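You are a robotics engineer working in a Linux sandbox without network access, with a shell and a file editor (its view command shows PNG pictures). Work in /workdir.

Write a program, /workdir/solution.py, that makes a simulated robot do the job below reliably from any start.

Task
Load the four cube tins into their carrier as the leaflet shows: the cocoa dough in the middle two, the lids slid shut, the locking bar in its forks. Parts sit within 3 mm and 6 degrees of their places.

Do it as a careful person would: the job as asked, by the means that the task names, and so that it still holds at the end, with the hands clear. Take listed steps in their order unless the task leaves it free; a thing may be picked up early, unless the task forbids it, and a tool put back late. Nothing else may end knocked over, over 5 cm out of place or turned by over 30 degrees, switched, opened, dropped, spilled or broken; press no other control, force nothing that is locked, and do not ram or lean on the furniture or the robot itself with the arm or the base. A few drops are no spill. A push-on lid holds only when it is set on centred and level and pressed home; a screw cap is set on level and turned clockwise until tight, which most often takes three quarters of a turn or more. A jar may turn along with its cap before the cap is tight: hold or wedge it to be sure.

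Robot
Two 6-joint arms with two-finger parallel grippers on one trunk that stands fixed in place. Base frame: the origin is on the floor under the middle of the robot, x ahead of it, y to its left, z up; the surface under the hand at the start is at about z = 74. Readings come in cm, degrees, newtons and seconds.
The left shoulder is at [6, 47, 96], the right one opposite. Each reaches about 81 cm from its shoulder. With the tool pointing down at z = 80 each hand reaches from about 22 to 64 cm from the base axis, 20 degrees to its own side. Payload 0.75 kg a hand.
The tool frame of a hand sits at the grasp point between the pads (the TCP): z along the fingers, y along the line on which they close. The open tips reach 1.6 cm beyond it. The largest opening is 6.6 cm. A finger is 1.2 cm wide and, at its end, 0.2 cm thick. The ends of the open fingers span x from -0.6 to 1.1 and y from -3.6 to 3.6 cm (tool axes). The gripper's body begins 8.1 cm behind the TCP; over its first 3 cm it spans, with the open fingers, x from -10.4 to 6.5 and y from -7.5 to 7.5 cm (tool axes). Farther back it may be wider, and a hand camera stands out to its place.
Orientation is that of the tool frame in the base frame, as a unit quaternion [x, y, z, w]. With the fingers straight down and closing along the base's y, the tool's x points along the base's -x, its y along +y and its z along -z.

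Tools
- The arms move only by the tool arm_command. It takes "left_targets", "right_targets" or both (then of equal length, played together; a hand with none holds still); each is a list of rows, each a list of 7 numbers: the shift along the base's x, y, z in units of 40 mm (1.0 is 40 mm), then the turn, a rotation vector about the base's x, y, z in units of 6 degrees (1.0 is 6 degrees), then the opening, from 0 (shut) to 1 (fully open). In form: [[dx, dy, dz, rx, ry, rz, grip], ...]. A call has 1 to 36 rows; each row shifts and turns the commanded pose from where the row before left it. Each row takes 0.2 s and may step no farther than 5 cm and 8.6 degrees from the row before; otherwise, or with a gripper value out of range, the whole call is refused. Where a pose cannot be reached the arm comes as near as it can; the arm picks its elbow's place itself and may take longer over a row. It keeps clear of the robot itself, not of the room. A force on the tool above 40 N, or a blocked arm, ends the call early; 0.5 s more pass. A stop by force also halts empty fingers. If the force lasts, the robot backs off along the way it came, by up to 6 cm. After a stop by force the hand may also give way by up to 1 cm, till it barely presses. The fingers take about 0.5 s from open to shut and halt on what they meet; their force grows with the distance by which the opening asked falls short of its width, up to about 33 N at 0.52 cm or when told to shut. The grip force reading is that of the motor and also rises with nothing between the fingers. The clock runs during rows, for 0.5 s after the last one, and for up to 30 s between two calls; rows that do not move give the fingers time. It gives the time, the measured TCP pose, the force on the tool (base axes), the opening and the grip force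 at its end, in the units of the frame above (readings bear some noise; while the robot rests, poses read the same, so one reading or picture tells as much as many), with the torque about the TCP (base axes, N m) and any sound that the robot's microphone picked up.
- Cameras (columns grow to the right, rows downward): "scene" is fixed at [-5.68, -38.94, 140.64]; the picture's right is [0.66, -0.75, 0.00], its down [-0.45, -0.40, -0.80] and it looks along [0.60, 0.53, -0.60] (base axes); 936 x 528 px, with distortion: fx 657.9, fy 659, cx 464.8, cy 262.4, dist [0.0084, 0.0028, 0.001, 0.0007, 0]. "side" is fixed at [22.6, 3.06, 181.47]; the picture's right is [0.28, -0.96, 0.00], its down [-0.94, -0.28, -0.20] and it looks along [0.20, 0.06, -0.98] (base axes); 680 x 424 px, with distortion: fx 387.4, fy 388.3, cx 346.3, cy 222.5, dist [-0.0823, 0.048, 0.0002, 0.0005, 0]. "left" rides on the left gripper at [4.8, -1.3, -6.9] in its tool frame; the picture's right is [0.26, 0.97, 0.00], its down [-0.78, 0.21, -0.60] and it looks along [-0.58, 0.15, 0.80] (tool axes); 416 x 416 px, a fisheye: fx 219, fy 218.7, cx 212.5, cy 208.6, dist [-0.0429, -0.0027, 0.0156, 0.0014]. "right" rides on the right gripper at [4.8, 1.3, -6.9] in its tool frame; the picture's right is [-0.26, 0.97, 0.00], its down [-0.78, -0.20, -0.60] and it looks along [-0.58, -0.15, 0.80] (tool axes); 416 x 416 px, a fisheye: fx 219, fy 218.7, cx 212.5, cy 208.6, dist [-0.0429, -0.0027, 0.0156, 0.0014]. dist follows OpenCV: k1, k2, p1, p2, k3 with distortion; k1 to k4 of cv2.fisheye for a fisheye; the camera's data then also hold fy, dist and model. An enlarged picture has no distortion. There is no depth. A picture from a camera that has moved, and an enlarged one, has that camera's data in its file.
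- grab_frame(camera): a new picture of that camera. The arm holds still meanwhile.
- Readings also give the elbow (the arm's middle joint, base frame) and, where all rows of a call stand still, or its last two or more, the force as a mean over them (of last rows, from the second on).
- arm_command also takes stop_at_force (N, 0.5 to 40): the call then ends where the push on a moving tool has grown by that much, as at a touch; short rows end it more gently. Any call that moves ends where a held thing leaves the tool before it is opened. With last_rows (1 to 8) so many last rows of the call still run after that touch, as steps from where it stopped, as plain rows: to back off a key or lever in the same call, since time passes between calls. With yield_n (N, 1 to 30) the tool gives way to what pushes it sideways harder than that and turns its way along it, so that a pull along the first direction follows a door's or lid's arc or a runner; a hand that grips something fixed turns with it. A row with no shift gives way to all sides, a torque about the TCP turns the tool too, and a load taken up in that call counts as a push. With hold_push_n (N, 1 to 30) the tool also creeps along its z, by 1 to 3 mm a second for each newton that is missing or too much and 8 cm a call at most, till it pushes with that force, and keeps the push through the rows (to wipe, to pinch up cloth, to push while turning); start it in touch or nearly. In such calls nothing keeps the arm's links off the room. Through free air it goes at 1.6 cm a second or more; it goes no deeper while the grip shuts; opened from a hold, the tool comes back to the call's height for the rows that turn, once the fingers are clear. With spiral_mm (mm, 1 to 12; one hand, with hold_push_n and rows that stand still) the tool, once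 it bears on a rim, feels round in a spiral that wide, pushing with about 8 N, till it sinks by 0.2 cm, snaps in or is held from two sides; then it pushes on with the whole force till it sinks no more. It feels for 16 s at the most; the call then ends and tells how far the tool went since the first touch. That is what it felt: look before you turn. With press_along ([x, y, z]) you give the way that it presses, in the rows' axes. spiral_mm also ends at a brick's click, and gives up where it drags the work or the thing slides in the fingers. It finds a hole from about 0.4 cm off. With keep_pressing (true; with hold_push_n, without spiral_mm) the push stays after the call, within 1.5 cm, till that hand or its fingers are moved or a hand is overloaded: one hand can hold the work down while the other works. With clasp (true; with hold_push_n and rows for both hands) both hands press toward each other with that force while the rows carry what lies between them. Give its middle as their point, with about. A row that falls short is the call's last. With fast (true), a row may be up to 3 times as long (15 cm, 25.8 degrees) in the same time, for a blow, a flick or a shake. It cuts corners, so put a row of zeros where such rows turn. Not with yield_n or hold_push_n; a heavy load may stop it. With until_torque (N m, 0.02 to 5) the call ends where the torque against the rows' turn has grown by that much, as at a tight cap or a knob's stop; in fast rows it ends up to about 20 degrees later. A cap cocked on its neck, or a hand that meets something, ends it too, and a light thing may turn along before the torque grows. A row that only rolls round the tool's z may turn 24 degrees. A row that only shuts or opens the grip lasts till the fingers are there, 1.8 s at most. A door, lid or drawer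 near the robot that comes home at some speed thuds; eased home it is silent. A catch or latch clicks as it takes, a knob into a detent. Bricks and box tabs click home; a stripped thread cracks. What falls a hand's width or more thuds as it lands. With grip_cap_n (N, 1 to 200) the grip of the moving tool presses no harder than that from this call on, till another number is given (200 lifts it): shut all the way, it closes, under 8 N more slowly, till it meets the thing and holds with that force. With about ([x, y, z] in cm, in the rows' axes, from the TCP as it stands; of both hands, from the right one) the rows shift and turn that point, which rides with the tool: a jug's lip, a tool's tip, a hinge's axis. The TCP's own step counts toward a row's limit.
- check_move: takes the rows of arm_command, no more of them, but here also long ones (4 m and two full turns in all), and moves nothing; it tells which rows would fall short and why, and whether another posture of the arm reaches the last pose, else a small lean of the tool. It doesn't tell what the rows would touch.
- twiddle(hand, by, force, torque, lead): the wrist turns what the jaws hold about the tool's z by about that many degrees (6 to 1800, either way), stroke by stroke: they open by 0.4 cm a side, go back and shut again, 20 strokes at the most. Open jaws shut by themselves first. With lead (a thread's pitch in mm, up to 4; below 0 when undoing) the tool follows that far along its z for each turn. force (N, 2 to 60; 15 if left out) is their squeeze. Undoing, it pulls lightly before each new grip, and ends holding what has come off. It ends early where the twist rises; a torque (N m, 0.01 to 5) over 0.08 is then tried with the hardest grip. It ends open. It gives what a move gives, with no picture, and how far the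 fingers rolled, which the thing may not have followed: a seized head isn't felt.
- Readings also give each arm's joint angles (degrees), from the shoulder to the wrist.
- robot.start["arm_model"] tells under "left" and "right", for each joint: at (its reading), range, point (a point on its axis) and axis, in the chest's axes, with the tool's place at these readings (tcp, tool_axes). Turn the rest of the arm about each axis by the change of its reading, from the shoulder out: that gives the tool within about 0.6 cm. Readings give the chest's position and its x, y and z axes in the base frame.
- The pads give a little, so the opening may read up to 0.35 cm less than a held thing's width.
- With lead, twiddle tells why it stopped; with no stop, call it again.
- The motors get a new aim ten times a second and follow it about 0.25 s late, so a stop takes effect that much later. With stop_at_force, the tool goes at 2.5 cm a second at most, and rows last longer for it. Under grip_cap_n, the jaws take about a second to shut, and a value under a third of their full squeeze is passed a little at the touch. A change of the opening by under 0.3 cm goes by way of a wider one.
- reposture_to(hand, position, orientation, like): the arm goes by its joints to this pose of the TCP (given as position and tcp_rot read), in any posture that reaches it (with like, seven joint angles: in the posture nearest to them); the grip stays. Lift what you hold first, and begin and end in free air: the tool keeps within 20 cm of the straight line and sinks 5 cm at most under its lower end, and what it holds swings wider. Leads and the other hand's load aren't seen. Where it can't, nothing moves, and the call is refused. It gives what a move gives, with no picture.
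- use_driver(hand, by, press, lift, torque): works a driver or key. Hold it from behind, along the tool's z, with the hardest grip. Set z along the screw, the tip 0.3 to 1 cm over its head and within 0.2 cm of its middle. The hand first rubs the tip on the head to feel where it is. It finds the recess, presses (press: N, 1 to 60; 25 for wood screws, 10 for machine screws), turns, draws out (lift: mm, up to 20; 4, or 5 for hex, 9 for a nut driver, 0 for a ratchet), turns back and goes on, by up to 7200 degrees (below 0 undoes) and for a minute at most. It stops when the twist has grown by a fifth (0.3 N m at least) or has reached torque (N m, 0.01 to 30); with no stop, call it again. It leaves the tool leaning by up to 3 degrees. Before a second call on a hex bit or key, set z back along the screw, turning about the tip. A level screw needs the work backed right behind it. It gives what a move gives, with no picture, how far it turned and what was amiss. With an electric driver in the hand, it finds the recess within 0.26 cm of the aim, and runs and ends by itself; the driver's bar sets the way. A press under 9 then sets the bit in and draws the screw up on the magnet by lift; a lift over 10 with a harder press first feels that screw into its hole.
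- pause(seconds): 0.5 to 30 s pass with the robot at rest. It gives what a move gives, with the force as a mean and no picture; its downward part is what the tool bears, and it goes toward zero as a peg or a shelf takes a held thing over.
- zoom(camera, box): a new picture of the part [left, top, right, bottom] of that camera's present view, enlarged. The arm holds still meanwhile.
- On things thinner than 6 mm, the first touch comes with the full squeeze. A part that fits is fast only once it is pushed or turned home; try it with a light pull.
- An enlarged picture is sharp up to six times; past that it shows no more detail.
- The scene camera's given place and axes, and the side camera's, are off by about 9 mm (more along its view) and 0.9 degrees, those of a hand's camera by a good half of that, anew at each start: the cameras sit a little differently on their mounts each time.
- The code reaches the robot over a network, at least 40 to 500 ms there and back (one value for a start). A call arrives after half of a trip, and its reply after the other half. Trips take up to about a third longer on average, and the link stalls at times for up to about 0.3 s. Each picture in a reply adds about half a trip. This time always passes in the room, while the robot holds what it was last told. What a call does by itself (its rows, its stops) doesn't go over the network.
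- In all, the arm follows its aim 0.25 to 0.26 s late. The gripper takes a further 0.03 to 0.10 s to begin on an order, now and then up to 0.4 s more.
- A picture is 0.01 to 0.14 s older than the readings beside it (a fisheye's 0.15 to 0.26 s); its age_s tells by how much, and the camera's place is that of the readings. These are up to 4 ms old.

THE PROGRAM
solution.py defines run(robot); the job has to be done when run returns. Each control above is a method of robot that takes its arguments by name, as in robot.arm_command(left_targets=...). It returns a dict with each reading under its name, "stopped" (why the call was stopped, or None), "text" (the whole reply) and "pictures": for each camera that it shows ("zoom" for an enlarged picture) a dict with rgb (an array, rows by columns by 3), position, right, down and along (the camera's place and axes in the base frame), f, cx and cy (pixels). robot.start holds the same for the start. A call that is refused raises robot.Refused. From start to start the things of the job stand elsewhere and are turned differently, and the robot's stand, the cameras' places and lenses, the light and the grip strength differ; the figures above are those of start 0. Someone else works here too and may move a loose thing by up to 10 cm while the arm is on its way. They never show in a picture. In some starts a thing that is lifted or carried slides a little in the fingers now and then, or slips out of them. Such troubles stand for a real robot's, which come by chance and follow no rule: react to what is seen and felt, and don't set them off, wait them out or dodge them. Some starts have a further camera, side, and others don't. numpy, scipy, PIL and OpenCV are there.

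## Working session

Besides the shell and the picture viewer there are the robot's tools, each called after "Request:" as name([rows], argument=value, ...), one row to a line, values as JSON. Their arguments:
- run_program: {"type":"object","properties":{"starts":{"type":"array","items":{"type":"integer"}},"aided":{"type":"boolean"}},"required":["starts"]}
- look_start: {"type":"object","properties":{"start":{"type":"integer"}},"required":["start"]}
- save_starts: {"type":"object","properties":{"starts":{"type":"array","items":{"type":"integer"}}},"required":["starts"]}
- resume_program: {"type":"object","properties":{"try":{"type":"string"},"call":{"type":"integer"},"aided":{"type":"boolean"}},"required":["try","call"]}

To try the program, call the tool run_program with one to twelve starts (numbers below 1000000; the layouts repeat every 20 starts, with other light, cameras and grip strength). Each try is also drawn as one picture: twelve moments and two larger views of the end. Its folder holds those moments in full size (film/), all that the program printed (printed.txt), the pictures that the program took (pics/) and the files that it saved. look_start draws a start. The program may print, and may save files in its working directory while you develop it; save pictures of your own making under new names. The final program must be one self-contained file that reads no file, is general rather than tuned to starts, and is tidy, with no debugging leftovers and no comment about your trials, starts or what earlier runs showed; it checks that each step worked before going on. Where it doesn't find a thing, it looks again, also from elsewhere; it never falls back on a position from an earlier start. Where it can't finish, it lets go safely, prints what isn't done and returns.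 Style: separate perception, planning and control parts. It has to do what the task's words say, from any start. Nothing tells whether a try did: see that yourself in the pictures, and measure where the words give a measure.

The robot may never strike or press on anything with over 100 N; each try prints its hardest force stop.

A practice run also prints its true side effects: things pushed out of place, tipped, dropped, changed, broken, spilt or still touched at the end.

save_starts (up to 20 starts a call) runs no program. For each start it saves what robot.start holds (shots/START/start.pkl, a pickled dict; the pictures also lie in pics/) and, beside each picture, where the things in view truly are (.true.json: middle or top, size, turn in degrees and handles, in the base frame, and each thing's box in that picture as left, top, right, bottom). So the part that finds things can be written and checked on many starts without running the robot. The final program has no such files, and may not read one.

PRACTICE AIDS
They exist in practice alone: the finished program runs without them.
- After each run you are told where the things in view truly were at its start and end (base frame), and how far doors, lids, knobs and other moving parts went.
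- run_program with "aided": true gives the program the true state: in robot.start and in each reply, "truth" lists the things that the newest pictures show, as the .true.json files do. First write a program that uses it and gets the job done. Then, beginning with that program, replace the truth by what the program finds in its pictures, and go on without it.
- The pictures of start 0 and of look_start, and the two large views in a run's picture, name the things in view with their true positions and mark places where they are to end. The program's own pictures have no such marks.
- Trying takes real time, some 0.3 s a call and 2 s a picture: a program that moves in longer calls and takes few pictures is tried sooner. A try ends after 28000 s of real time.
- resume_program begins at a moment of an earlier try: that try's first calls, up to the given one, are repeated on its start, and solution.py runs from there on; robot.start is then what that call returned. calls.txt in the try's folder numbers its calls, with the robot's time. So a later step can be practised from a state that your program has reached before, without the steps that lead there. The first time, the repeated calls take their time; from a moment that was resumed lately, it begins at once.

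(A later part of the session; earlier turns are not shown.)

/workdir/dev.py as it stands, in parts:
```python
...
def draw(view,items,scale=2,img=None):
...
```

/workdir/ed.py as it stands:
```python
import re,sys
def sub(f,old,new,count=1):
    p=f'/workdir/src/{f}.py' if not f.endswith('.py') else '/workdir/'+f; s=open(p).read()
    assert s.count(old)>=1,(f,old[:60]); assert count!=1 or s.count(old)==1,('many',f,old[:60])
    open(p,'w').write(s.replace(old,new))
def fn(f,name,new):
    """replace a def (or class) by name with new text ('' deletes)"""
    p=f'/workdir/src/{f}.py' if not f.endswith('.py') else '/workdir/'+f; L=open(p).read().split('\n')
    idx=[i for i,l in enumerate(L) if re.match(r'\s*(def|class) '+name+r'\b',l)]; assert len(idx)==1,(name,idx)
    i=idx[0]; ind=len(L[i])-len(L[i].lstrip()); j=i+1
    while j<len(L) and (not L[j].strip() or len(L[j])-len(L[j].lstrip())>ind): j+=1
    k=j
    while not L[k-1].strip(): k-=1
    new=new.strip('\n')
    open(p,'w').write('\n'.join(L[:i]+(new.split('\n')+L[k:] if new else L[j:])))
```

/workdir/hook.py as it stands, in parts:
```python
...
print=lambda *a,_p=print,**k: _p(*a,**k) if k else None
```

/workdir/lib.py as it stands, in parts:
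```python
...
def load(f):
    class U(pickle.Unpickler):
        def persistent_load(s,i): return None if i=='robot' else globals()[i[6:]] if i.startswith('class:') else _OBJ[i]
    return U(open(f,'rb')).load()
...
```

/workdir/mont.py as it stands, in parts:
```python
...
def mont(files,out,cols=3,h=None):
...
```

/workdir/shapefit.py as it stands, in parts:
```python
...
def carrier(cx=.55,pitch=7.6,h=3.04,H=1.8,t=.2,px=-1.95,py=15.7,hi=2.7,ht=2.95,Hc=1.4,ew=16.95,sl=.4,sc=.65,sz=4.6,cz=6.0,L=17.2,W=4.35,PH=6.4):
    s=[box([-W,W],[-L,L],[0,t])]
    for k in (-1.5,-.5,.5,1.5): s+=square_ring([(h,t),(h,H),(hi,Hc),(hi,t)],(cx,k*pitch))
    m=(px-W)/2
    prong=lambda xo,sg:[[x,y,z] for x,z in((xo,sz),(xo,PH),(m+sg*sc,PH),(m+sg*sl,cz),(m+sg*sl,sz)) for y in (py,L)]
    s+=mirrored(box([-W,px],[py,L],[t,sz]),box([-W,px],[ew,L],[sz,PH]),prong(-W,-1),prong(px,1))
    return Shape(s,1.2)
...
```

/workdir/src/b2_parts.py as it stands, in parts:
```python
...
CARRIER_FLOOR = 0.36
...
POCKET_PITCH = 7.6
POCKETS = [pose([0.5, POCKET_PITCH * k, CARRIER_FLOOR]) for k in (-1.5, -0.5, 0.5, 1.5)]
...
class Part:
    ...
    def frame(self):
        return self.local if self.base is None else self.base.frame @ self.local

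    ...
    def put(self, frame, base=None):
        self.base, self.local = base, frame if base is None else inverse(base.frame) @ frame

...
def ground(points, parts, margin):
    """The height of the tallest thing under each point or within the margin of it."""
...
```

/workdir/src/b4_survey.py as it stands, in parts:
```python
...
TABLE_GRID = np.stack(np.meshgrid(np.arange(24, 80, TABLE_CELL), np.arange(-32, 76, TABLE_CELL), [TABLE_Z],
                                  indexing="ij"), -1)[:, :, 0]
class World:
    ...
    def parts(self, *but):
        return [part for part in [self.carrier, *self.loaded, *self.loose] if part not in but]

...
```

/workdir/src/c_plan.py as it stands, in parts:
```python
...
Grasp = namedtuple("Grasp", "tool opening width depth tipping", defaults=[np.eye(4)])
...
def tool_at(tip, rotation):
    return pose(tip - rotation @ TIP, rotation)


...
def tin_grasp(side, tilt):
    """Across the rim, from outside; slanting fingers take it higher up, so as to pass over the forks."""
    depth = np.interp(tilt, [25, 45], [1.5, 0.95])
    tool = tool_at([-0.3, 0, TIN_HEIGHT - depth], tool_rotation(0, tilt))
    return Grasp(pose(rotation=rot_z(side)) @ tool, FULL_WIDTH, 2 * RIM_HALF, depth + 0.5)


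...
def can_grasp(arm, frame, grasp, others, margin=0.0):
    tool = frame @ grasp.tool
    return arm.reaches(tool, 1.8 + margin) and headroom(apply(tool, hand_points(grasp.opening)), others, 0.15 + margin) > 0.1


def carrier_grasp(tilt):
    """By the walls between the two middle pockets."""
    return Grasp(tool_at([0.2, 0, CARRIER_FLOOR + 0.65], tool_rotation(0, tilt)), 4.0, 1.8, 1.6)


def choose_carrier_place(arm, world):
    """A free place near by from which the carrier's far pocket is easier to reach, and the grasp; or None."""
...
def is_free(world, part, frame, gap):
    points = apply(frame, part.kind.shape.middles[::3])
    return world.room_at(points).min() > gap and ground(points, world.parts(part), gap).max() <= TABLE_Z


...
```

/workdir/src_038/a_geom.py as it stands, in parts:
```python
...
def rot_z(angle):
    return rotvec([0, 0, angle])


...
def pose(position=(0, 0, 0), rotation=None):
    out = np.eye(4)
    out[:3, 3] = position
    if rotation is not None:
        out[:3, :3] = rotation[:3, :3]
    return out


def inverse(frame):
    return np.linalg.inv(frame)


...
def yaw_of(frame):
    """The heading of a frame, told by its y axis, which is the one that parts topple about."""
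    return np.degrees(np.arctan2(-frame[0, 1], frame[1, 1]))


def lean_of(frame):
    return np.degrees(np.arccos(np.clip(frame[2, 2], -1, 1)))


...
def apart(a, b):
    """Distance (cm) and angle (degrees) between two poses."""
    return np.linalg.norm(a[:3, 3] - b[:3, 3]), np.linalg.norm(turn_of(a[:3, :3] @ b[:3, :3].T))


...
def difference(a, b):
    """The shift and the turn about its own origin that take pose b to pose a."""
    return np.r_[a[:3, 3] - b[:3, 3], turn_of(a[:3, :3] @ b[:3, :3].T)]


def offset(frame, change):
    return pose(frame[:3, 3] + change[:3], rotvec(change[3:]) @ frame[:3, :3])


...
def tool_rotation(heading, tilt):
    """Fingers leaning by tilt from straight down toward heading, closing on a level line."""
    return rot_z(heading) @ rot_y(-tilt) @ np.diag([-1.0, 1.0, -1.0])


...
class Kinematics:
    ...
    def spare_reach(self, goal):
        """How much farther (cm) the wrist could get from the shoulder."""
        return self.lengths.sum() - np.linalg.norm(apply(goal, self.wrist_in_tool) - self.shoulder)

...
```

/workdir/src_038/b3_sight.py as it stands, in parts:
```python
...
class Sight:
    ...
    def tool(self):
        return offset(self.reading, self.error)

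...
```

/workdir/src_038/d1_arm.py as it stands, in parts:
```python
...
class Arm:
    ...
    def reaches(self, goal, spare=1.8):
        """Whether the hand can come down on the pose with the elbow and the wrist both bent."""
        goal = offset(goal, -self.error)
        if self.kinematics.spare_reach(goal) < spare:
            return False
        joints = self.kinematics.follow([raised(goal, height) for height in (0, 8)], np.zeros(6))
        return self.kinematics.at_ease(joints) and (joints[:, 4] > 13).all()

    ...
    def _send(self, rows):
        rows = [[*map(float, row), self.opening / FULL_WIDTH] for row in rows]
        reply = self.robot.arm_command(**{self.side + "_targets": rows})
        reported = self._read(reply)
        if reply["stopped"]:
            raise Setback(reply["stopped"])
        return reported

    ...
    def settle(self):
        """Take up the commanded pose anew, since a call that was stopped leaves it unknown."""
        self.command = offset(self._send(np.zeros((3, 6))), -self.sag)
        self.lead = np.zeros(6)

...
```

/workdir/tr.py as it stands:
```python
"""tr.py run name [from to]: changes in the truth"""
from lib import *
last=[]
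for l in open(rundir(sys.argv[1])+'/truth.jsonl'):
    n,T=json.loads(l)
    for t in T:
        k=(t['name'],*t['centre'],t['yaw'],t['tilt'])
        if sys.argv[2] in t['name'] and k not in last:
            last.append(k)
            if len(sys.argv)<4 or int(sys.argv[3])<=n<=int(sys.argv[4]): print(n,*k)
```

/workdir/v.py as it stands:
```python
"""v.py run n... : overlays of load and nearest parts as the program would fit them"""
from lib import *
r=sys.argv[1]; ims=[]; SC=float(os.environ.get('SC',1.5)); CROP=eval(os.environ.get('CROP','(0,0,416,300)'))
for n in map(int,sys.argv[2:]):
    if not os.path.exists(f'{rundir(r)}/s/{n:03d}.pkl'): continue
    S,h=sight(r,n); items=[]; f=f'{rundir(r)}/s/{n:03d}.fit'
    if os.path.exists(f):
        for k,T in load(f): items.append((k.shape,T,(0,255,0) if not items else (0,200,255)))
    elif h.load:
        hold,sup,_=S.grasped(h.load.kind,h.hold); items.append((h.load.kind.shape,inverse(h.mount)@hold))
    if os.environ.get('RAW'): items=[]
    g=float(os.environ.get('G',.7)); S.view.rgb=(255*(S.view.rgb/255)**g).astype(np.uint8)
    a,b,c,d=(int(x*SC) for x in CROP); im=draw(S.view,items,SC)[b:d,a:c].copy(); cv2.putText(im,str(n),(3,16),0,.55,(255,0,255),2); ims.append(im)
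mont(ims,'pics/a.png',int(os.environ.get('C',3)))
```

```bash
cd /workdir && export OMP_NUM_THREADS=1 OPENBLAS_NUM_THREADS=1; ./lg 041_start27 24 38 1; ./lg 041_start27 117 140 1; python3 tr.py 041_start27 carrier | head -20; RAW=1 SC=1.3 python3 v.py 041_start27 132 134 136 139 171 173 175
```

```text
041_start27
[24] survey missing []
[24] == draw_carrier 0 t 56.4 real 115
[25] l grip 4.0 -> 4.02
[27] l carrier {62.2 17.9 2.4 sh .74 de [-.19 .02 .67] } .67 tip [-.05 .29 4.19]
[29] l carrier {62.3 17.9 2.4 sh .71 de [-.25 -.09 .66] } .64 tip [-.25 -.07 3.34]
[31] l carrier {62.3 17.9 2.5 sh .69 de [-.28 -.22 .58] } .64 tip [.06 -.08 3.04]
[33] l carrier {62.3 17.7 2.6 sh .57 de [-.29 -.43 .50] } .66 tip [.19 .10 .98]
[35] l grip .0 -> 2.07
[37] l grip 3.71 -> 3.68
[38] == start_afresh 0 t 114.4 real 140
041_start27
[117] survey missing []
[117] == load_tin 0 t 370.2 real 412
[118] l grip 6.6 -> 6.58
[120] l tin {60.6 49.5 -26.5 sh 1.00 de [-.41 .63 -.50] } .71 tip [-1.39 .29 7.36]
[122] l tin {60.6 49.5 -26.5 sh 1.00 de [-.43 .52 -.54] } .71 tip [-.27 -.05 6.75]
[124] l tin {60.6 49.5 -26.3 sh 1.00 de [-.53 .50 -.27] } .69 tip [-.42 -.05 4.50]
[126] l grip .0 -> 5.76
[130] l carrier {62.2 17.9 2.1 sh .67 de [-.23 .14 .24] } .68 load [.15 -11.34 5.96 1.00 -.49 -.98] .73 true [-.13 -11.40 5.90] 1
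[132] l carrier {62.3 17.9 2.1 sh .62 de [-.25 .03 -.07] } .65 load [.41 -11.12 3.61 .31 .07 .04] .69 true [.19 -11.11 3.60] 0
[134] l carrier {62.2 17.9 2.2 sh .62 de [-.25 .15 .11] } .67 load [.32 -11.38 3.50 .41 .39 -.03] .69 true [.07 -11.41 3.50] 0
[136] l carrier {62.3 17.9 1.9 sh .57 de [-.31 .15 .10] } .64 load [.63 -11.42 1.97 -.15 -1.30 .04] .64 true [.42 -11.42 2.00] 1
[137] l grip 6.56 -> 6.6
[139] l tin {63.1 6.5 2.2 sh .53 de [-.18 .13 .04] } .69 tip [-.18 -.22 10.02]
[139] CONFIRM tin [-.13 -1.00 .94 -15.42 -.16 -.31]
[139] SETBACK the tin does not sit right
[139] == start_afresh 0 t 414.7 real 443
10 tin carrier 62.2 17.7 77.2 -89.0 0
```

View /workdir/pics/a.png

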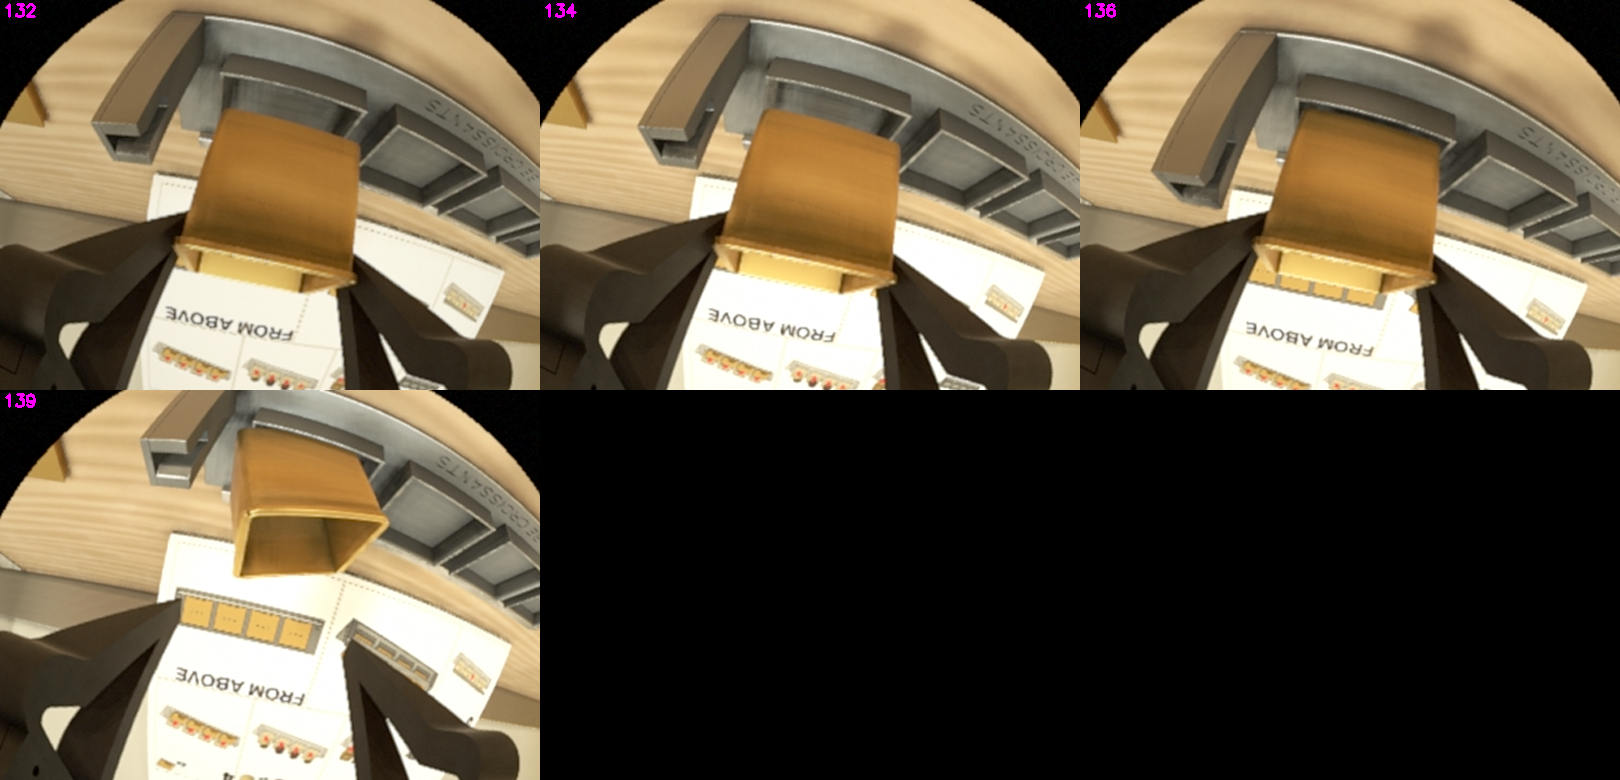

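```bash
cd /workdir && export OMP_NUM_THREADS=1 OPENBLAS_NUM_THREADS=1; sed -n 33,40p runs/041_start27/calls.txt | cut -c1-400; cat > t60.py <<'E'
from lib import *
j=load('runs/041_start27/state24.pkl')[1]
g,p=choose_carrier_place(j.left,j.world)
print(difference(p,j.world.carrier.frame),180-lean_of(g.tool))
for r in ['041_start28','041_start30','041_start32']:
    j=load(f'runs/{r}/state24.pkl')[1]
    c=choose_carrier_place(j.left,j.world)
    if c: print(r,j.world.carrier.frame[:2,3],difference(c[1],j.world.carrier.frame),180-lean_of(c[0].tool))
E
python3 t60.py; for r in 27 28 30 32; do python3 tr.py 041_start$r carrier | head -5; done; cat runs/041_start27/printed.txt | tail -30; cat tr.py
```

```text
33 103.9 s grab_frame
34 105.7 s arm_command
35 107.2 s arm_command
36 110.0 s arm_command
37 111.5 s arm_command
38 114.4 s arm_command
39 115.9 s arm_command
40 117.3 s arm_command
[ 0.00  0.00  0.00  0.00  0.00 -9.00] 20.99999999999997
041_start28 [ 61.83  16.47] [-2.00  1.00  0.00  0.00  0.00 -9.00] 20.99999999999997
041_start30 [ 60.30  17.47] [ -1.00   0.00   0.00   0.00   0.00 -15.00] 20.99999999999997
041_start32 [ 59.44  17.02] [-1.00  1.00  0.00  0.00  0.00 -3.00] 20.99999999999997
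10 tin carrier 62.2 17.7 77.2 -89.0 0
10 tin carrier 62.1 16.4 77.2 -89.0 0
48 tin carrier 60.0 17.2 77.2 -95.0 0
491 tin carrier 60.1 17.2 77.2 -95.0 0
494 tin carrier 60.1 17.1 77.2 -95.0 0
10 tin carrier 60.3 17.3 77.2 -83.0 0
48 tin carrier 59.5 17.4 77.2 -87.0 0
237 tin carrier 59.6 17.3 77.2 -87.0 0
546 tin carrier 59.7 17.2 77.2 -87.0 0
740 tin carrier 59.8 17.2 77.2 -87.0 0
10 tin carrier 59.6 16.8 77.2 -91.0 0
48 tin carrier 58.5 17.4 77.2 -92.0 0
180 tin carrier 58.5 17.5 77.2 -92.0 0
418 tin carrier 58.6 17.4 77.2 -92.0 0
449 tin carrier 58.7 17.4 77.2 -92.0 0
"""tr.py run name [from to]: changes in the truth"""
from lib import *
last=[]
for l in open(rundir(sys.argv[1])+'/truth.jsonl'):
    n,T=json.loads(l)
    for t in T:
        k=(t['name'],*t['centre'],t['yaw'],t['tilt'])
        if sys.argv[2] in t['name'] and k not in last:
            last.append(k)
            if len(sys.argv)<4 or int(sys.argv[3])<=n<=int(sys.argv[4]): print(n,*k)
```

```bash
cd /workdir && cat src/b3_sight.py; cat src/b2_parts.py
```

```text
# ----------------------------------------------------------------------------
# Finding parts in a picture
# ----------------------------------------------------------------------------

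Fix = namedtuple("Fix", "kind frame error support shown")
Spread = namedtuple("Spread", "x y yaw lean height", defaults=[0.5, 0.5, 3.0, 0.7, 0.3])
SURE = 0.55


def camera_mount(view, reading, width):
    """The hand camera's true pose in the tool frame, from the outlines of the fingers."""
    tips = Shape([finger_solid(side, 2.0) + [0, side * width / 2, 0] for side in (1, -1)], 0.4,
                 lambda middles: middles[:, 2] > -1.2, rounded=True)
    shadow = copy.copy(view)
    dark = np.clip(view.rgb.max(2, keepdims=True), 45, 70).repeat(3, 2).astype(np.float32)
    shadow.tones = np.log(cv2.GaussianBlur(dark, (0, 0), 0.7))
    spread = [0.3, 0.3, 0.5, 0.4, 0.4, 0.4]

    def place(values):
        return nudge(values) @ inverse(view.frame) @ reading

    rough = [fit(tips, [(shadow, place, ())], spread, 40, [0, 0, depth, 0, 0, 0], 2.0)[0] for depth in (-0.8, 0, 0.8)]
    values, support = max((fit(tips, [(view, place, ())], spread, 4, start) for start in rough), key=lambda r: r[1])
    return inverse(place(values)), support


class Sight:
    """A hand camera's picture, with the hand's reading, the reading's likely error, and what blocks the view."""

    CELL = 0.15

    def __init__(self, view, hand):
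        self.view, self.mount, self.motors, self.reading = view, hand.mount, hand.motors, hand.reading
        self.error, self.tied = hand.usual_error, False
        self.screens = [(shape, inverse(self.mount) @ frame) for shape, frame in hand.fingers()]

    @property
    def tool(self):
        return offset(self.reading, self.error)

    def camera(self, error=None):
        return offset(self.reading, self.error if error is None else error) @ self.mount

    def tie(self, fix, frame):
        """Correct the hand's pose so that a part that was found comes to lie at the frame."""
        self.error = difference(frame @ inverse(fix.frame) @ offset(self.reading, fix.error), self.reading)
        self.tied = True

    def locate(self, kind, guess, spread=Spread(), others=(), wide=True):
        """Fit a part that stands near the guess; the hand's height and lean are corrected along with it."""
        def state(values):
            return (nudged(guess, kind.middle, [values[0], values[1], 0, 0, 0, values[2]]),
                    self.error + [0, 0, values[3], values[4], values[5], 0])

        def place(values):
            frame, error = state(values)
            return inverse(self.camera(error)) @ frame

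        yaw = 0.01 if kind in ROLLS and lean_of(guess) < 45 else spread.yaw
        spreads = [spread.x, spread.y, yaw, spread.height, spread.lean, spread.lean]
        looks = [(self.view, place, self.screens + self.nearby(others))]
        values, support = search(kind.shape, looks, spreads) if wide else fit(kind.shape, looks, spreads, 6)
        return Fix(kind, *state(values), support * self.tint_match(kind, place(values), looks[0][2]),
                   self.share_shown(kind, place(values), looks[0][2]))

    def grasped(self, kind, hold, others=()):
        """Where a part lies in the tool frame, the support for that, and whether it has slid from the given hold."""
        def place(values):
            return inverse(self.mount) @ pose(PINCH) @ nudge(values) @ pose(-PINCH) @ hold

        looks = [(self.view, place, self.screens[:2] + self.nearby(others))]
        still = fit(kind.shape, looks, [0.15, 0.1, 0.15] + ([0.1] * 3 if kind in ROLLS else [0.7, 1.0, 0.7]), 6)
        slid = max((fit(kind.shape, looks, [0.5, 0.15, 0.5, 2, 25, 2], 14, [0, 0, 0.2, 0, swing, 0])
                    for swing in range(-30, 31, 10)), key=lambda result: result[1])
        values, support = slid if slid[1] > still[1] + 0.09 else still
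        return self.mount @ place(values), support * self.tint_match(kind, place(values), looks[0][2]), values is slid[0]

    def share_shown(self, kind, in_camera, screens):
        points = apply(in_camera, kind.shape.middles[kind.shape.visible(inverse(in_camera)[:3, 3])[0]])
        return (self.view.shows(self.view.project(points)) & ~screened(points, screens)).mean()

    def uncovered(self, screens):
        """A mask of the picture without the outlines of the posed shapes."""
        clear = np.ones((self.view.height, self.view.width), np.float32)
        for shape, frame in screens:
            for solid in shape.solids:
                cv2.fillConvexPoly(clear, cv2.convexHull(self.view.project(apply(frame, solid)).astype(np.int32)), 0)
        return cv2.erode(clear, np.ones((5, 5)))

    def bareness(self, points, parts):
        """For a grid of points on the table: 3 wood, 2 something else, 1 behind one of the parts, 0 not shown."""
        pixels = self.view.project(apply(inverse(self.camera()), points))
        shown = self.view.shows(pixels) & (self.view.sample(self.uncovered(self.screens), pixels) > 0.5)
        tones = self.view.sample(self.view.tones, pixels)
        shown &= (tones.max(2) > np.log(115)) & (pixels[..., 1] < 0.6 * self.view.height)
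        red = tones[..., 0] - tones[..., 1]
        wood = (red > np.percentile(red[shown], 60) - 0.07) & (np.abs(self.view.sample(self.view.yellow, pixels)) < 0.12)
        behind = self.view.sample(cv2.erode(self.uncovered(self.nearby(parts)), np.ones((7, 7))), pixels) < 0.5
        return shown * np.where(behind, 1, 2 + wood)

    def stain(self, kind, points, parts):
        """For a grid of points: 1 where the kind's tint shows though none of the parts is there, -1 where it does not."""
        pixels = self.view.project(apply(inverse(self.camera()), points))
        shown = self.view.shows(pixels) * self.view.sample(self.uncovered(self.screens), pixels)
        vacant = self.view.sample(self.uncovered(self.nearby(part for part in parts if part.kind.tint)), pixels)
        tinted = kind.tint * self.view.sample(self.view.yellow, pixels) > 0.12
        return shown * vacant * np.where(tinted, 1.0, -1.0)

    def has_spiral(self, frame):
        """Whether the picture shows the ridges of a roll's top round the frame's origin."""
        disc = np.array([rot_z(angle) @ [radius, 0, 0] for angle in range(0, 360, 20) for radius in np.linspace(0.2, 1.1, 10)])
        pixels = self.view.project(apply(inverse(self.camera()) @ frame, disc))
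        greys = np.log(self.view.sample(self.view.rgb, pixels[None])[0].mean(1) + 10)
        plane = disc + [0, 0, 1]
        return np.median(np.abs(greys - plane @ np.linalg.lstsq(plane, greys, rcond=None)[0])) > 0.045

    def nearby(self, parts):
        return [(part.kind.shape, inverse(self.camera()) @ part.frame) for part in parts]

    def tint_match(self, kind, in_camera, screens):
        """1 where the picture has the part's tint, falling to 0 where it has another."""
        corners = kind.shape.middles
        points = apply(in_camera, 0.7 * corners + 0.3 * corners.mean(0))
        pixels = self.view.project(points)
        shown = self.view.shows(pixels) & ~screened(points, screens)
        if not kind.tint or not shown.any():
            return 1.0
        yellow = self.view.sample(self.view.yellow, pixels[None, shown])[0]
        glare = self.view.sample(self.view.rgb, pixels[None, shown])[0, :, 1] > 240
        return float(np.clip(2 * ((kind.tint * yellow > 0.09) | (glare & (kind.tint * yellow > 0))).mean(), 0, 1))

    def find(self, kind, centre, radius, yaw=0.0, swing=180.0, most=5, lean=0.7, others=()):
        """The parts of a kind that stand within the radius of a point, the surest first."""
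        fixes, spread = [], Spread(0.5 + lean / 3, 0.5 + lean / 3, 3.0, lean)
        for guess in self._spots(kind, centre, radius, yaw, min(swing, kind.period / 2), most, others):
            turns = [turn for turn in kind.turns if abs(wrap(yaw_of(guess) + turn - yaw)) <= swing + 1]
            fixes.append(max((self.locate(kind, guess @ pose(rotation=rot_z(turn)), spread, others, lean > 1)
                              for turn in turns), key=lambda fix: fix.support))
        return sorted(fixes, key=lambda fix: -fix.support)

    def _plan_view(self, kind, centre, cells, others):
        """The picture as from above at the level of the kind's outline: edge bearings, what shows, and tint."""
        steps = self.CELL * np.arange(-cells, cells + 1)
        grid = np.stack(np.meshgrid(steps, steps, [kind.level], indexing="ij"), -1)[:, :, 0] + centre
        pixels = self.view.project(apply(inverse(self.camera()), grid))
        taller = [part for part in others if part.frame[2, 3] + part.kind.level > centre[2] + kind.level]
        shown = self.view.shows(pixels) * self.view.sample(self.uncovered(self.screens + self.nearby(taller)), pixels)
        dx, dy = np.gradient(self.view.sample(self.view.tones, pixels), axis=(0, 1))
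        power = (dx * dx + dy * dy).sum(2) + EDGE_CONTRAST ** 2
        tinted = np.clip(kind.tint * self.view.sample(self.view.yellow, pixels) / 0.08 - 1, -1, 1)
        layers = np.dstack([(dy * dy - dx * dx).sum(2) / power, -2 * (dx * dy).sum(2) / power, np.ones_like(power), tinted])
        return cv2.GaussianBlur((layers * shown[..., None]).astype(np.float32), (0, 0), 1.0)

    def _spots(self, kind, centre, radius, yaw, swing, most, others):
        """Poses at which the plan view looks like the kind's outline."""
        reach, size = int(radius / self.CELL), int(kind.radius / self.CELL) + 2
        plan = self._plan_view(kind, centre, reach + size, others)
        count = int(np.radians(swing) * kind.radius / 0.45 + 0.9)
        yaws = yaw + swing * np.arange(-count, count + 1) / max(count, 1)
        scores = []
        for angle in yaws:
            cells = np.rint(kind.outline @ rot_z(angle)[:2, :2].T / self.CELL).astype(np.int32) + size
            doubled = 2 * (kind.bearings + np.radians(angle))
            stencil = np.zeros((2 * size + 1, 2 * size + 1, 4), np.float32)
            marks = np.stack([np.cos(doubled), np.sin(doubled), np.full(len(cells), -0.2), np.zeros(len(cells))], 1)
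            np.add.at(stencil, tuple(cells.T), marks / len(cells))
            inside = cv2.fillConvexPoly(np.zeros(stencil.shape[:2], np.float32), cv2.convexHull(cells[:, ::-1].copy()), 1)
            stencil[..., 3] = 0.15 * abs(kind.tint) * inside / inside.sum()
            scores.append(cv2.matchTemplate(plan, stencil, cv2.TM_CCORR))
        score, turn = np.max(scores, 0), yaws[np.argmax(scores, 0)]
        peaks = np.argwhere((score == ndimage.maximum_filter(score, 21)) & (score > (0.25 if kind.tint else 0.05)))
        peaks = sorted(map(tuple, peaks), key=lambda cell: -score[cell])[:most]
        return [pose(centre + self.CELL * np.array([i - reach, j - reach, 0]), rot_z(turn[i, j])) for i, j in peaks]


def gauge(part, spread, sights, others, quick=False):
    """Fit a part to pictures whose cameras' places are known; gives its pose and the support for it."""
    def frame_of(values):
        return nudged(part.frame, part.kind.middle, values)

    looks = [(sight.view, lambda values, back=inverse(sight.camera()): back @ frame_of(values),
              sight.screens + sight.nearby(others)) for sight in sights]
    shape = part.kind.shape
    values, support = fit(shape, looks, spread, 14, finest=1.5) if quick else search(shape, looks, spread)
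    return frame_of(values), support * sights[0].tint_match(part.kind, looks[0][1](values), looks[0][2])


def make_out(kind, points, yaw, sights, others):
    """The pose of a part that may lie any way up at one of the points, and the support for it."""
    def evidence(result):
        frame, support = result
        if kind in ROLLS and kind.pitch_of(frame) == 90 and sights[-1].has_spiral(pose(apply(frame, kind.middle) + kind.middle)):
            support *= 0.7
        edges = [Edges(sight.view, kind.shape, inverse(sight.camera()) @ frame, 3, sight.screens + sight.nearby(others))
                 for sight in sights]
        return max(0.0, support - 0.2) * sum(found.evidence() for found in edges)

    if kind is BAR:
        turns = [rot_z(yaw) @ rot_x(rise) @ rot_y(pitch) for pitch in kind.lies for rise in (-9, 0, 9)]
        spread = np.array([0.8, 1.5, 0.5, 5, 0.5, 4])
    else:
        turns = [rot_z(turn) @ rot_y(pitch) for pitch, period in kind.lies.items() for turn in range(0, period, 30)]
        spread = np.array([1.2, 1.2, 0.4, 12, 12, 15])
    starts = [kind.resting(point, height, turn) for point in points for turn in turns
              for height in {TABLE_Z + TRAY_FLOOR, *(ground(point[None], others, margin)[0] for margin in (0, 2.5))}]
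    rough = sorted((gauge(Part(kind, start), spread, sights, others, True) for start in starts), key=evidence)
    frame, support = max((gauge(Part(kind, frame), 0.4 * spread, sights, others) for frame, _ in rough[-8:]), key=evidence)
    if kind in ROLLS:
        ends = [frame, frame @ pose([0, 0, ROLL_HEIGHT], rot_x(180))]
        sight, end = max(itertools.product(sights, (0, 1)),
                         key=lambda view: unit(apply(inverse(ends[view[1]]), view[0].camera()[:3, 3]) - 2 * kind.middle)[2])
        frame = ends[end if sight.has_spiral(ends[end] @ pose([0, 0, ROLL_HEIGHT])) else 1 - end]
    return frame, support


# ----------------------------------------------------------------------------
# The parts. Each frame has its origin under the part's middle, z up, and x the
# way that the lids slide.
# ----------------------------------------------------------------------------

TABLE_Z = 74.0
FULL_WIDTH = 6.6
TIP = np.array([0.44, 0, 1.6])
PINCH = np.array([0.2, 0, 0.9])
TRAY_FLOOR = 0.4
CARRIER_FLOOR = 0.36
POCKET_TOP = 1.86
POCKET_PITCH = 7.6
POCKETS = [pose([0.5, POCKET_PITCH * k, CARRIER_FLOOR]) for k in (-1.5, -0.5, 0.5, 1.5)]
FORK_TOP = 6.4
BAR_SEAT = pose([-3.13, 0, 4.3])
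BAR_HALF = 16.8
BAR_ENDS = np.array([[0, -BAR_HALF, 0], [0, BAR_HALF, 0]])
BAR_HEIGHT = 1.7
BAR_WIDTH = 0.6
BAR_FLIP = pose([0, 0, BAR_HEIGHT], rot_y(180))
TIN_HEIGHT = 5.4
TIN_FLOOR = 0.12
RIM_HALF = 2.95
ROLL_RADIUS = 1.85
ROLL_HEIGHT = 4.0
ROLL_SEAT = pose([0, 0, 0.3])
LID_HALF = 3.17
LID_SKIRT = 0.62
LID_TOP = 0.82
TAB_HALF = 1.4
TAB_X = 0.13 - LID_HALF
TAB_TOP = 2.72
LID_SHUT = pose([0, 0, TIN_HEIGHT - LID_SKIRT])


def carrier_solids():
    floor, seat, slot = CARRIER_FLOOR, BAR_SEAT[2, 3], BAR_SEAT[0, 3]
    solids = [box([-4.3, 4.3], [-17.2, 17.2], [0, floor])]
    for pocket in POCKETS:
        solids += square_ring([(3.03, floor), (2.98, POCKET_TOP), (2.84, 1.55), (2.82, floor)], pocket[:2, 3])
    prongs = [[[slot + side * x, y, z] for y in (15.62, 17.2)
               for x, z in ((1.17, seat), (1.17, FORK_TOP), (0.62, FORK_TOP), (0.36, 6.0), (0.36, seat))]
              for side in (1, -1)]
    return solids + mirrored(box([-4.3, -1.96], [15.62, 17.2], [floor, seat]),
                             box([-4.3, -1.96], [16.92, 17.2], [seat, FORK_TOP]), *prongs)


def tin_solids():
    wall = [[x, side * y, z] for x, y in ((2.6, 2.6), (2.7, 2.6)) for side in (1, -1) for z in (TIN_FLOOR, TIN_HEIGHT)]
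    rim = [[x, side * y, z] for x, y in ((2.6, 2.6), (2.75, 2.75), (RIM_HALF, 2.55)) for side in (1, -1)
           for z in (TIN_HEIGHT - 0.3, TIN_HEIGHT)]
    sides = [np.array(solid) @ rot_z(90 * k).T for k in range(4) for solid in (wall, rim)]
    floor = np.vstack([box([-2.7, 2.7], [-2.6, 2.6], [0.03, TIN_FLOOR]), box([-2.6, 2.6], [-2.7, 2.7], [0.03, TIN_FLOOR])])
    return sides + [floor]


def lid_solids():
    back = -LID_HALF
    plate = [[x, y, z] for y in (-3.3, 3.3) for x, z in
             ((back, LID_TOP), (LID_HALF, LID_TOP), (LID_HALF - 0.4, LID_SKIRT), (back, LID_SKIRT))]
    tab = [[x, side * y, z] for x in (back, back + 0.26) for side in (1, -1) for y, z in
           ((TAB_HALF, LID_TOP), (TAB_HALF, TAB_TOP - 0.42), (TAB_HALF - 0.42, TAB_TOP))]
    stop = box([back, back + 0.24], [-2.72, 2.72], [0, LID_SKIRT])
    return [np.array(plate), np.array(tab), stop] + mirrored(box([back, LID_HALF - 0.62], [3.06, 3.3], [0, LID_SKIRT]))


def roll_solids():
    around = np.radians(np.arange(0, 360, 18))
    profile = (1.68, 0), (1.83, 0.7), (1.83, 3.1), (1.77, 3.7), (1.57, ROLL_HEIGHT)
    return [np.array([[r * np.cos(a), r * np.sin(a), z] for a in around for r, z in profile])]


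def finger_solid(side, depth):
    """A finger's wedge in the tool frame, shut, from its tip back to depth behind the grasp point."""
    tip = np.array([[-0.04, 0, 1.6], [0.92, 0, 1.6], [0.92, 0.22, 1.6], [-0.04, 0.22, 1.6]])
    root = np.array([[-1.33, 0.35, -2], [1.97, 0.39, -2], [1.65, 1.77, -2], [-1.4, 0.9, -2]])
    return np.vstack([tip, tip + (root - tip) * (depth + 1.6) / 3.6]) * [1, side, 1]


def knuckle_solid(side):
    around = np.radians(np.arange(0, 360, 45))
    return np.array([[x, side * (1.94 + 0.92 * np.cos(a)), 0.92 * np.sin(a) - 5.18] for a in around for x in (-0.2, 2.72)])


class Kind:
    """A sort of part.

    Seen from above it is told by its outline at the given level, which repeats after period degrees, and by its
    tint (1 yellower than the table, -1 redder). turns are the yaws that its outline cannot tell apart.
    lies are the pitches at which it can rest, from upright on, each with the yaw after which it then looks the same.
    """

    def __init__(self, name, shape, level, tint, period, turns=(0,), lies=()):
        self.name, self.shape, self.level, self.tint = name, shape, level, tint
        self.period, self.turns, self.lies = period, turns, dict(lies)
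        self.middle = np.array([0, 0, level / 2])
        flat = (np.abs(shape.middles[:, 2] - level) < 0.01) & (np.abs(shape.halves[:, 2]) < 0.01)
        shares = np.linspace(-0.8, 0.8, 5)[:, None]
        self.outline = (shape.middles[flat, None, :2] + shares * shape.halves[flat, None, :2]).reshape(-1, 2)
        self.bearings = np.repeat(np.arctan2(shape.halves[flat, 1], shape.halves[flat, 0]), len(shares))
        self.radius = np.linalg.norm(self.outline, axis=1).max()

    def pitch_of(self, frame):
        """The way of resting that is nearest to the pose."""
        return max(self.lies, key=lambda pitch: rot_y(pitch)[2] @ frame[2, :3])

    def resting(self, point, height, rotation):
        """The pose with that rotation which has the middle over the point and the lowest corner at the height."""
        return pose([*(point - rotation @ self.middle)[:2], height - (self.shape.corners @ rotation[2]).min()], rotation)


CARRIER = Kind("carrier", Shape(carrier_solids(), 1.3), POCKET_TOP, 0, 180, (0, 180))
TIN = Kind("tin", Shape(tin_solids(), 0.8, lambda middles: np.abs(middles[:, 2] - TIN_HEIGHT + 0.3) > 0.01),
           TIN_HEIGHT, 1, 90, lies={0: 90, 87.3: 360, 180: 90})
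LID = Kind("lid", Shape(lid_solids()), LID_TOP, 1, 90, (0, 90, -90, 180), {0: 360, -90: 360, 162.6: 360})
PLAIN = Kind("plain roll", Shape(roll_solids(), 0.6, rounded=True), ROLL_HEIGHT, 1, 1, lies={0: 30, 90: 180, 180: 30})
COCOA = Kind("cocoa roll", PLAIN.shape, ROLL_HEIGHT, -1, 1, lies=PLAIN.lies)
BAR = Kind("bar", Shape([box([-BAR_WIDTH / 2, BAR_WIDTH / 2], [-BAR_HALF, BAR_HALF], [0, BAR_HEIGHT])], 0.9,
                        lambda middles: np.where(np.abs(middles[:, 1]) > BAR_HALF - 0.1, 5.0, 1.0)),
           BAR_HEIGHT, 0, 180, lies={0: 180, 90: 180})
ROLLS = (PLAIN, COCOA, COCOA, PLAIN)
SEAT_SPREADS = {TIN: [0.4, 0.4, 0.6, 4, 4, 2], LID: [0.6, 0.2, 0.3, 2, 3, 2], BAR: [0.3, 0.3, 0.8, 2.5, 3, 1],
                **dict.fromkeys(ROLLS, [0.45, 0.45, 0.03, 0.1, 0.1, 0.01])}
TIN_PLAY = [0.1, 0.1, 0.02, 0.1, 0.1, 1.0]
FINGERS = {side: Shape([finger_solid(side, 5.5), knuckle_solid(side)], 5.0) for side in (1, -1)}


class Part:
    """A part on the table, or riding on a base: local is where it is on that, seat where it belongs.

    It is sound while it is known to stand level on the table, or right in its seat.
    """

    def __init__(self, kind, frame, sound=True):
        self.kind, self.local, self.sound = kind, frame, sound
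        self.base = self.seat = None

    @property
    def frame(self):
        return self.local if self.base is None else self.base.frame @ self.local

    @property
    def middle(self):
        return apply(self.frame, self.kind.middle)

    @property
    def root(self):
        return self if self.base is None else self.base.root

    def put(self, frame, base=None):
        self.base, self.local = base, frame if base is None else inverse(base.frame) @ frame

    def blocks(self):
        """A level frame, and the corners in it of boxes that hold the part's solids."""
        frame = self.frame
        if frame[2, 2] > 0.9995:
            return frame, *self.kind.shape.bounds.transpose(1, 0, 2)
        level = pose(frame[:3, 3], rot_z(yaw_of(frame)))
        corners = apply(inverse(level) @ frame, self.kind.shape.corners)
        return level, corners.min(0)[None], corners.max(0)[None]


def ground(points, parts, margin):
    """The height of the tallest thing under each point or within the margin of it."""
    height = np.full(len(points), TABLE_Z)
    for part in parts:
        frame, low, high = part.blocks()
        local = apply(inverse(frame), points)[:, None, :2]
        over = ((local > low[:, :2] - margin) & (local < high[:, :2] + margin)).all(2)
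        height = np.maximum(height, (over * (high[:, 2] + frame[2, 3])).max(1))
    return height
```

```bash
cd /workdir && export OMP_NUM_THREADS=1 OPENBLAS_NUM_THREADS=1; ./lg 041_start32 795 845 1; cat > t61.py <<'E'
from lib import *
for r,ns in (('041_start32',(800,806,831,838)),('041_start29',(631,637,742,767))):
  for n in ns:
    j=load(f'runs/{r}/state{n}.pkl')[1]; h=j.left
    print(n,h.motors,h.tool[:3,3],'sag',h.sag,'cmd',difference(h.command,h.reading))
E
python3 t61.py
```

```text
041_start32
[796] STRAY bar [57.77 19.58 74.82] lean 90 sup .64 true [58.7, 53.8, 74.3] 90
[797] survey missing []
[797] == tow_bar 12 t 1819.2 real 1736
[798] l grip .0 -> .02
[800] SETBACK the bar is not where it was
[800] == start_afresh 12 t 1826.5 real 1740
[804] r grip 6.6 -> 6.63
[806] SETBACK the left hand did not get where it was sent
[806] == start_afresh 12 t 1836.0 real 1747
[810] r grip 6.6 -> 6.63
[814] l grip 6.6 -> 6.61
[831] SETBACK the left hand did not get where it was sent
[831] == start_afresh 12 t 1916.6 real 1809
[835] r grip 6.6 -> 6.63
[838] SETBACK the left hand did not get where it was sent
[838] == start_afresh 12 t 1928.5 real 1814
[842] r grip 6.6 -> 6.63
800 [15.47 39.02 80.93 -9.44 39.33 27.93] [ 61.22  33.85  82.58] sag [  4.74   0.39  16.17  -2.02 -15.73  -1.34] cmd [ -5.44  -0.00 -17.55   1.00  17.78   6.19]
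806 [15.48 37.70 80.06 -7.92 46.25 26.94] [ 59.77  34.19  83.56] sag [  4.74   0.39  16.17  -2.02 -15.73  -1.34] cmd [ -3.16  -0.70 -11.00  -0.41  10.58   5.41]
831 [ 24.06  34.21  75.40  10.15  66.26   0.35] [ 51.82  23.10  88.12] sag [  5.06   0.23  17.84  -3.23 -17.17  -1.61] cmd [ -5.49  -0.54 -17.68  10.56  15.41   2.05]
838 [ 16.17 -12.47 119.41  -8.92  66.50  19.43] [ 36.05  41.44  98.63] sag [  5.06   0.21  17.84  -3.23 -17.17  -1.61] cmd [ -5.60   0.36 -18.49  -4.16  16.55  11.49]
631 [ 17.86  35.09  89.92 -13.82  31.72  26.93] [ 59.00  32.73  81.76] sag [ 1.03  0.31  6.84 -1.34 -5.63 -1.30] cmd [ -2.90   0.36 -11.76   3.16  10.58   0.55]
637 [ 17.75  31.85  89.48 -11.30  39.74  24.17] [ 57.44  33.27  84.01] sag [ 1.03  0.31  6.84 -1.34 -5.63 -1.30] cmd [ 1.03 -0.95 -2.00  0.45 -0.64  0.15]
742 [ 17.55  43.99  71.56 -11.00  41.71  23.44] [ 64.08  31.41  82.32] sag [  3.83   0.33  16.70  -2.75 -15.05  -2.47] cmd [ -5.02   0.09 -22.32   4.07  19.65   1.56]
767 [26.15 35.31 73.21  7.50 66.82 -3.25] [ 51.94  21.77  88.16] sag [  3.79   0.36  17.51  -3.37 -15.36  -2.47] cmd [ -3.58  -0.64 -17.44  10.57  11.19  -1.92]
```

```bash
cd /workdir && export OMP_NUM_THREADS=1 OPENBLAS_NUM_THREADS=1; cp -r src src_041; python3 - <<'E'
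from ed import *
sub('d1_arm','''        self.command = offset(self._send(np.zeros((3, 6))), -self.sag)
        self.lead = np.zeros(6)''','''        self.command = self._send(np.zeros((3, 6)))
        self.lead, self.sag = np.zeros((2, 6))''')
fn('c_plan','carrier_grasp','''
def carrier_grasp(along, tilt):
    """By the walls between two pockets."""
    return Grasp(tool_at([0.2, along, CARRIER_FLOOR + 0.65], tool_rotation(0, tilt)), 4.0, 1.8, 1.6)
''')
fn('c_plan','choose_carrier_place','''
def choose_carrier_place(arm, world, origin):
    """The grasp, and a free place near the carrier's origin from which its far pocket is easier to reach.

    Drawn by its middle, the carrier keeps its heading; drawn by its far part, it pivots about its near end.
    """
    def stretch(frame):
        return max(0.0, 3.0 - arm.kinematics.spare_reach(frame @ POCKETS[0] @ tin_grasp(0, 30).tool))

    carrier, pivot = world.carrier, pose([0, 14, 0])
    draws = [(0, carrier.frame @ pose([x, y, 0])) for x in range(-4, 1) for y in range(5)]
    draws += [(-POCKET_PITCH, carrier.frame @ pivot @ pose([0, y, 0], rot_z(turn)) @ inverse(pivot))
              for turn in range(-15, 0, 3) for y in range(5) if yaw_of(carrier.frame) + turn > -9]
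    draws.sort(key=lambda draw: stretch(draw[1]) + np.dot(apart(draw[1], carrier.frame), [0.2, 0.04]))
    for along, place in draws:
        if apart(place, origin)[0] < 4.2 and stretch(place) < stretch(carrier.frame) - 1.3 and is_free(world, carrier, place, 1.0):
            for grasp in (carrier_grasp(along, tilt) for tilt in range(21, 58, 3)):
                if can_grasp(arm, carrier.frame, grasp, world.parts(carrier)):
                    return grasp, place
    return None
''')
E
cat > t60.py <<'E'
from lib import *
best={}
for d in sorted(glob.glob('runs/0[34]*')):
    f=glob.glob(d+'/state2[0-9].pkl')
    if f: best[int(d.split('start')[-1])%20]=f[0]
for k,f in sorted(best.items()):
    try: j=load(f)[1]
    except Exception as e: print(k,f,e); continue
    W=j.world; st=lambda fr_: 3.0 - j.left.kinematics.spare_reach(fr_ @ POCKETS[0] @ tin_grasp(0, 30).tool)
    tl=lambda F: next((t for t in range(15,61,3) if j.left.reaches(F@POCKETS[0]@tin_grasp(0,t).tool)),99)
    o=W.carrier.frame; s=f'{k} {f[5:16]} {o[:2,3]} {yaw_of(o):.0f} st {st(o):.1f} tilt {tl(o)}'
    for p in W.parts():
        if not hasattr(p,'sound'): p.sound=True
    for i in range(3):
        c=choose_carrier_place(j.left,W,o)
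        if not c: break
        s+=f' | at {c[0].tool[1,3]:.0f} t{180-lean_of(c[0].tool):.0f} {difference(c[1],o)[[0,1,5]]} st {st(c[1]):.1f} tilt {tl(c[1])}'; W.carrier.put(c[1])
    print(s)
E
python3 t60.py
```

```text
0 038_start20 [ 60.66  17.54] 4 st 3.8 tilt 45 | at -8 t33 [-1.59  1.98 -6.00] st -0.3 tilt 27
1 038_start21 [ 58.52  16.76] -3 st 1.0 tilt 30
2 039_start22 [ 57.55  17.08] -8 st -1.3 tilt 24
3 038_start23 [ 59.81  17.85] -3 st 1.3 tilt 30
4 038_start24 [ 62.41  16.75] 1 st 5.0 tilt 48 | at -8 t36 [-2.24  2.12 -9.00] st -0.5 tilt 24
5 038_start25 [ 59.12  16.67] 2 st 3.0 tilt 39 | at -8 t27 [-1.51  1.02 -6.00] st -0.4 tilt 27
6 038_start26 [ 61.01  16.91] -3 st 2.7 tilt 39 | at -8 t30 [-1.46  0.15 -6.00] st -0.0 tilt 27
7 041_start27 [ 62.04  17.77] 2 st 4.3 tilt 45 | at -8 t33 [-1.47  0.02 -6.00] st 1.6 tilt 33
8 041_start28 [ 61.83  16.47] 1 st 4.6 tilt 45 | at -8 t33 [-2.20  1.15 -9.00] st -0.2 tilt 27
9 041_start29 [ 56.83  17.40] -6 st -1.5 tilt 21
10 041_start30 [ 60.30  17.47] 8 st 4.7 tilt 99 | at -8 t36 [-2.33  0.86 -9.00] st 0.0 tilt 27
11 041_start31 [ 56.42  17.29] 2 st 0.4 tilt 27
12 041_start32 [ 59.44  17.02] -1 st 1.9 tilt 36 | at -8 t24 [-0.71  1.04 -3.00] st -0.1 tilt 27
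13 035_start13 [ 61.90  17.07] 2 st 4.5 tilt 48 | at -8 t36 [-2.22  1.11 -9.00] st -0.3 tilt 27
14 032_start14 [ 62.62  17.62] 4 st 5.2 tilt 99
16 039_start16 [ 56.61  16.86] 0 st 0.4 tilt 27
17 035_start17 [ 60.93  17.12] -1 st 3.0 tilt 42 | at -8 t30 [-1.44  1.10 -6.00] st -0.4 tilt 27
18 039_start18 [ 56.41  17.35] -4 st -1.1 tilt 24
19 035_start19 [ 60.68  16.05] -1 st 3.5 tilt 39 | at 0 t21 [-0.98  1.02  0.00] st 2.1 tilt 33
```

```bash
cd /workdir && export OMP_NUM_THREADS=1 OPENBLAS_NUM_THREADS=1; ls -d runs/*start14 runs/*start15; ./lg 032_start14 | head -12; cat > t62.py <<'E'
from lib import *
ims=[]
for f in ['runs/032_start14/state24.pkl','runs/035_start19/state24.pkl','runs/041_start27/state24.pkl']:
    j=load(f)[1]; W=j.world
    g=ground(TABLE_GRID.reshape(-1,3),W.parts(),0).reshape(TABLE_GRID.shape[:2])-74
    im=np.dstack([np.clip(W.room*60,0,200),np.clip(W.room*60,0,200),(g>0)*255]).astype(np.uint8)
    ims.append(cv2.resize(im[::-1,::-1],None,fx=3,fy=3,interpolation=0))
mont(ims,'pics/a.png',2)
E
python3 t62.py
```

```text
runs/010_start15
runs/031_start14
runs/031_start15
runs/032_start14
runs/033_start15
runs/034_start15
032_start14
[24] survey missing [] [-2.49 -1.07 -2.25] [-.34 1.37 .06]
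[24] == draw_carrier t 50.5 real 106
[27] SETBACK the carrier is not where it was
[51] survey missing [] [-2.50 -1.38 -2.42] [-.52 1.88 .60]
[51] == fetch_bar t 137.4 real 218
[60] l bar x4 .67 tip [-.03 .05 1.13]
[62] l grip .0 -> .55
[64] HOLD bar dtip [-.25 -.03 -.76] turn [-.79 3.83 -.07] .56
[66] BAR 20 26 [48.00 26.00] 5.0 [56.56 16.15]
[68] HOLD bar dtip [.16 .12 .81] turn [1.96 -8.87 .63] .51
[73] l bar x1 .63 tip [.40 .29 4.94]
```

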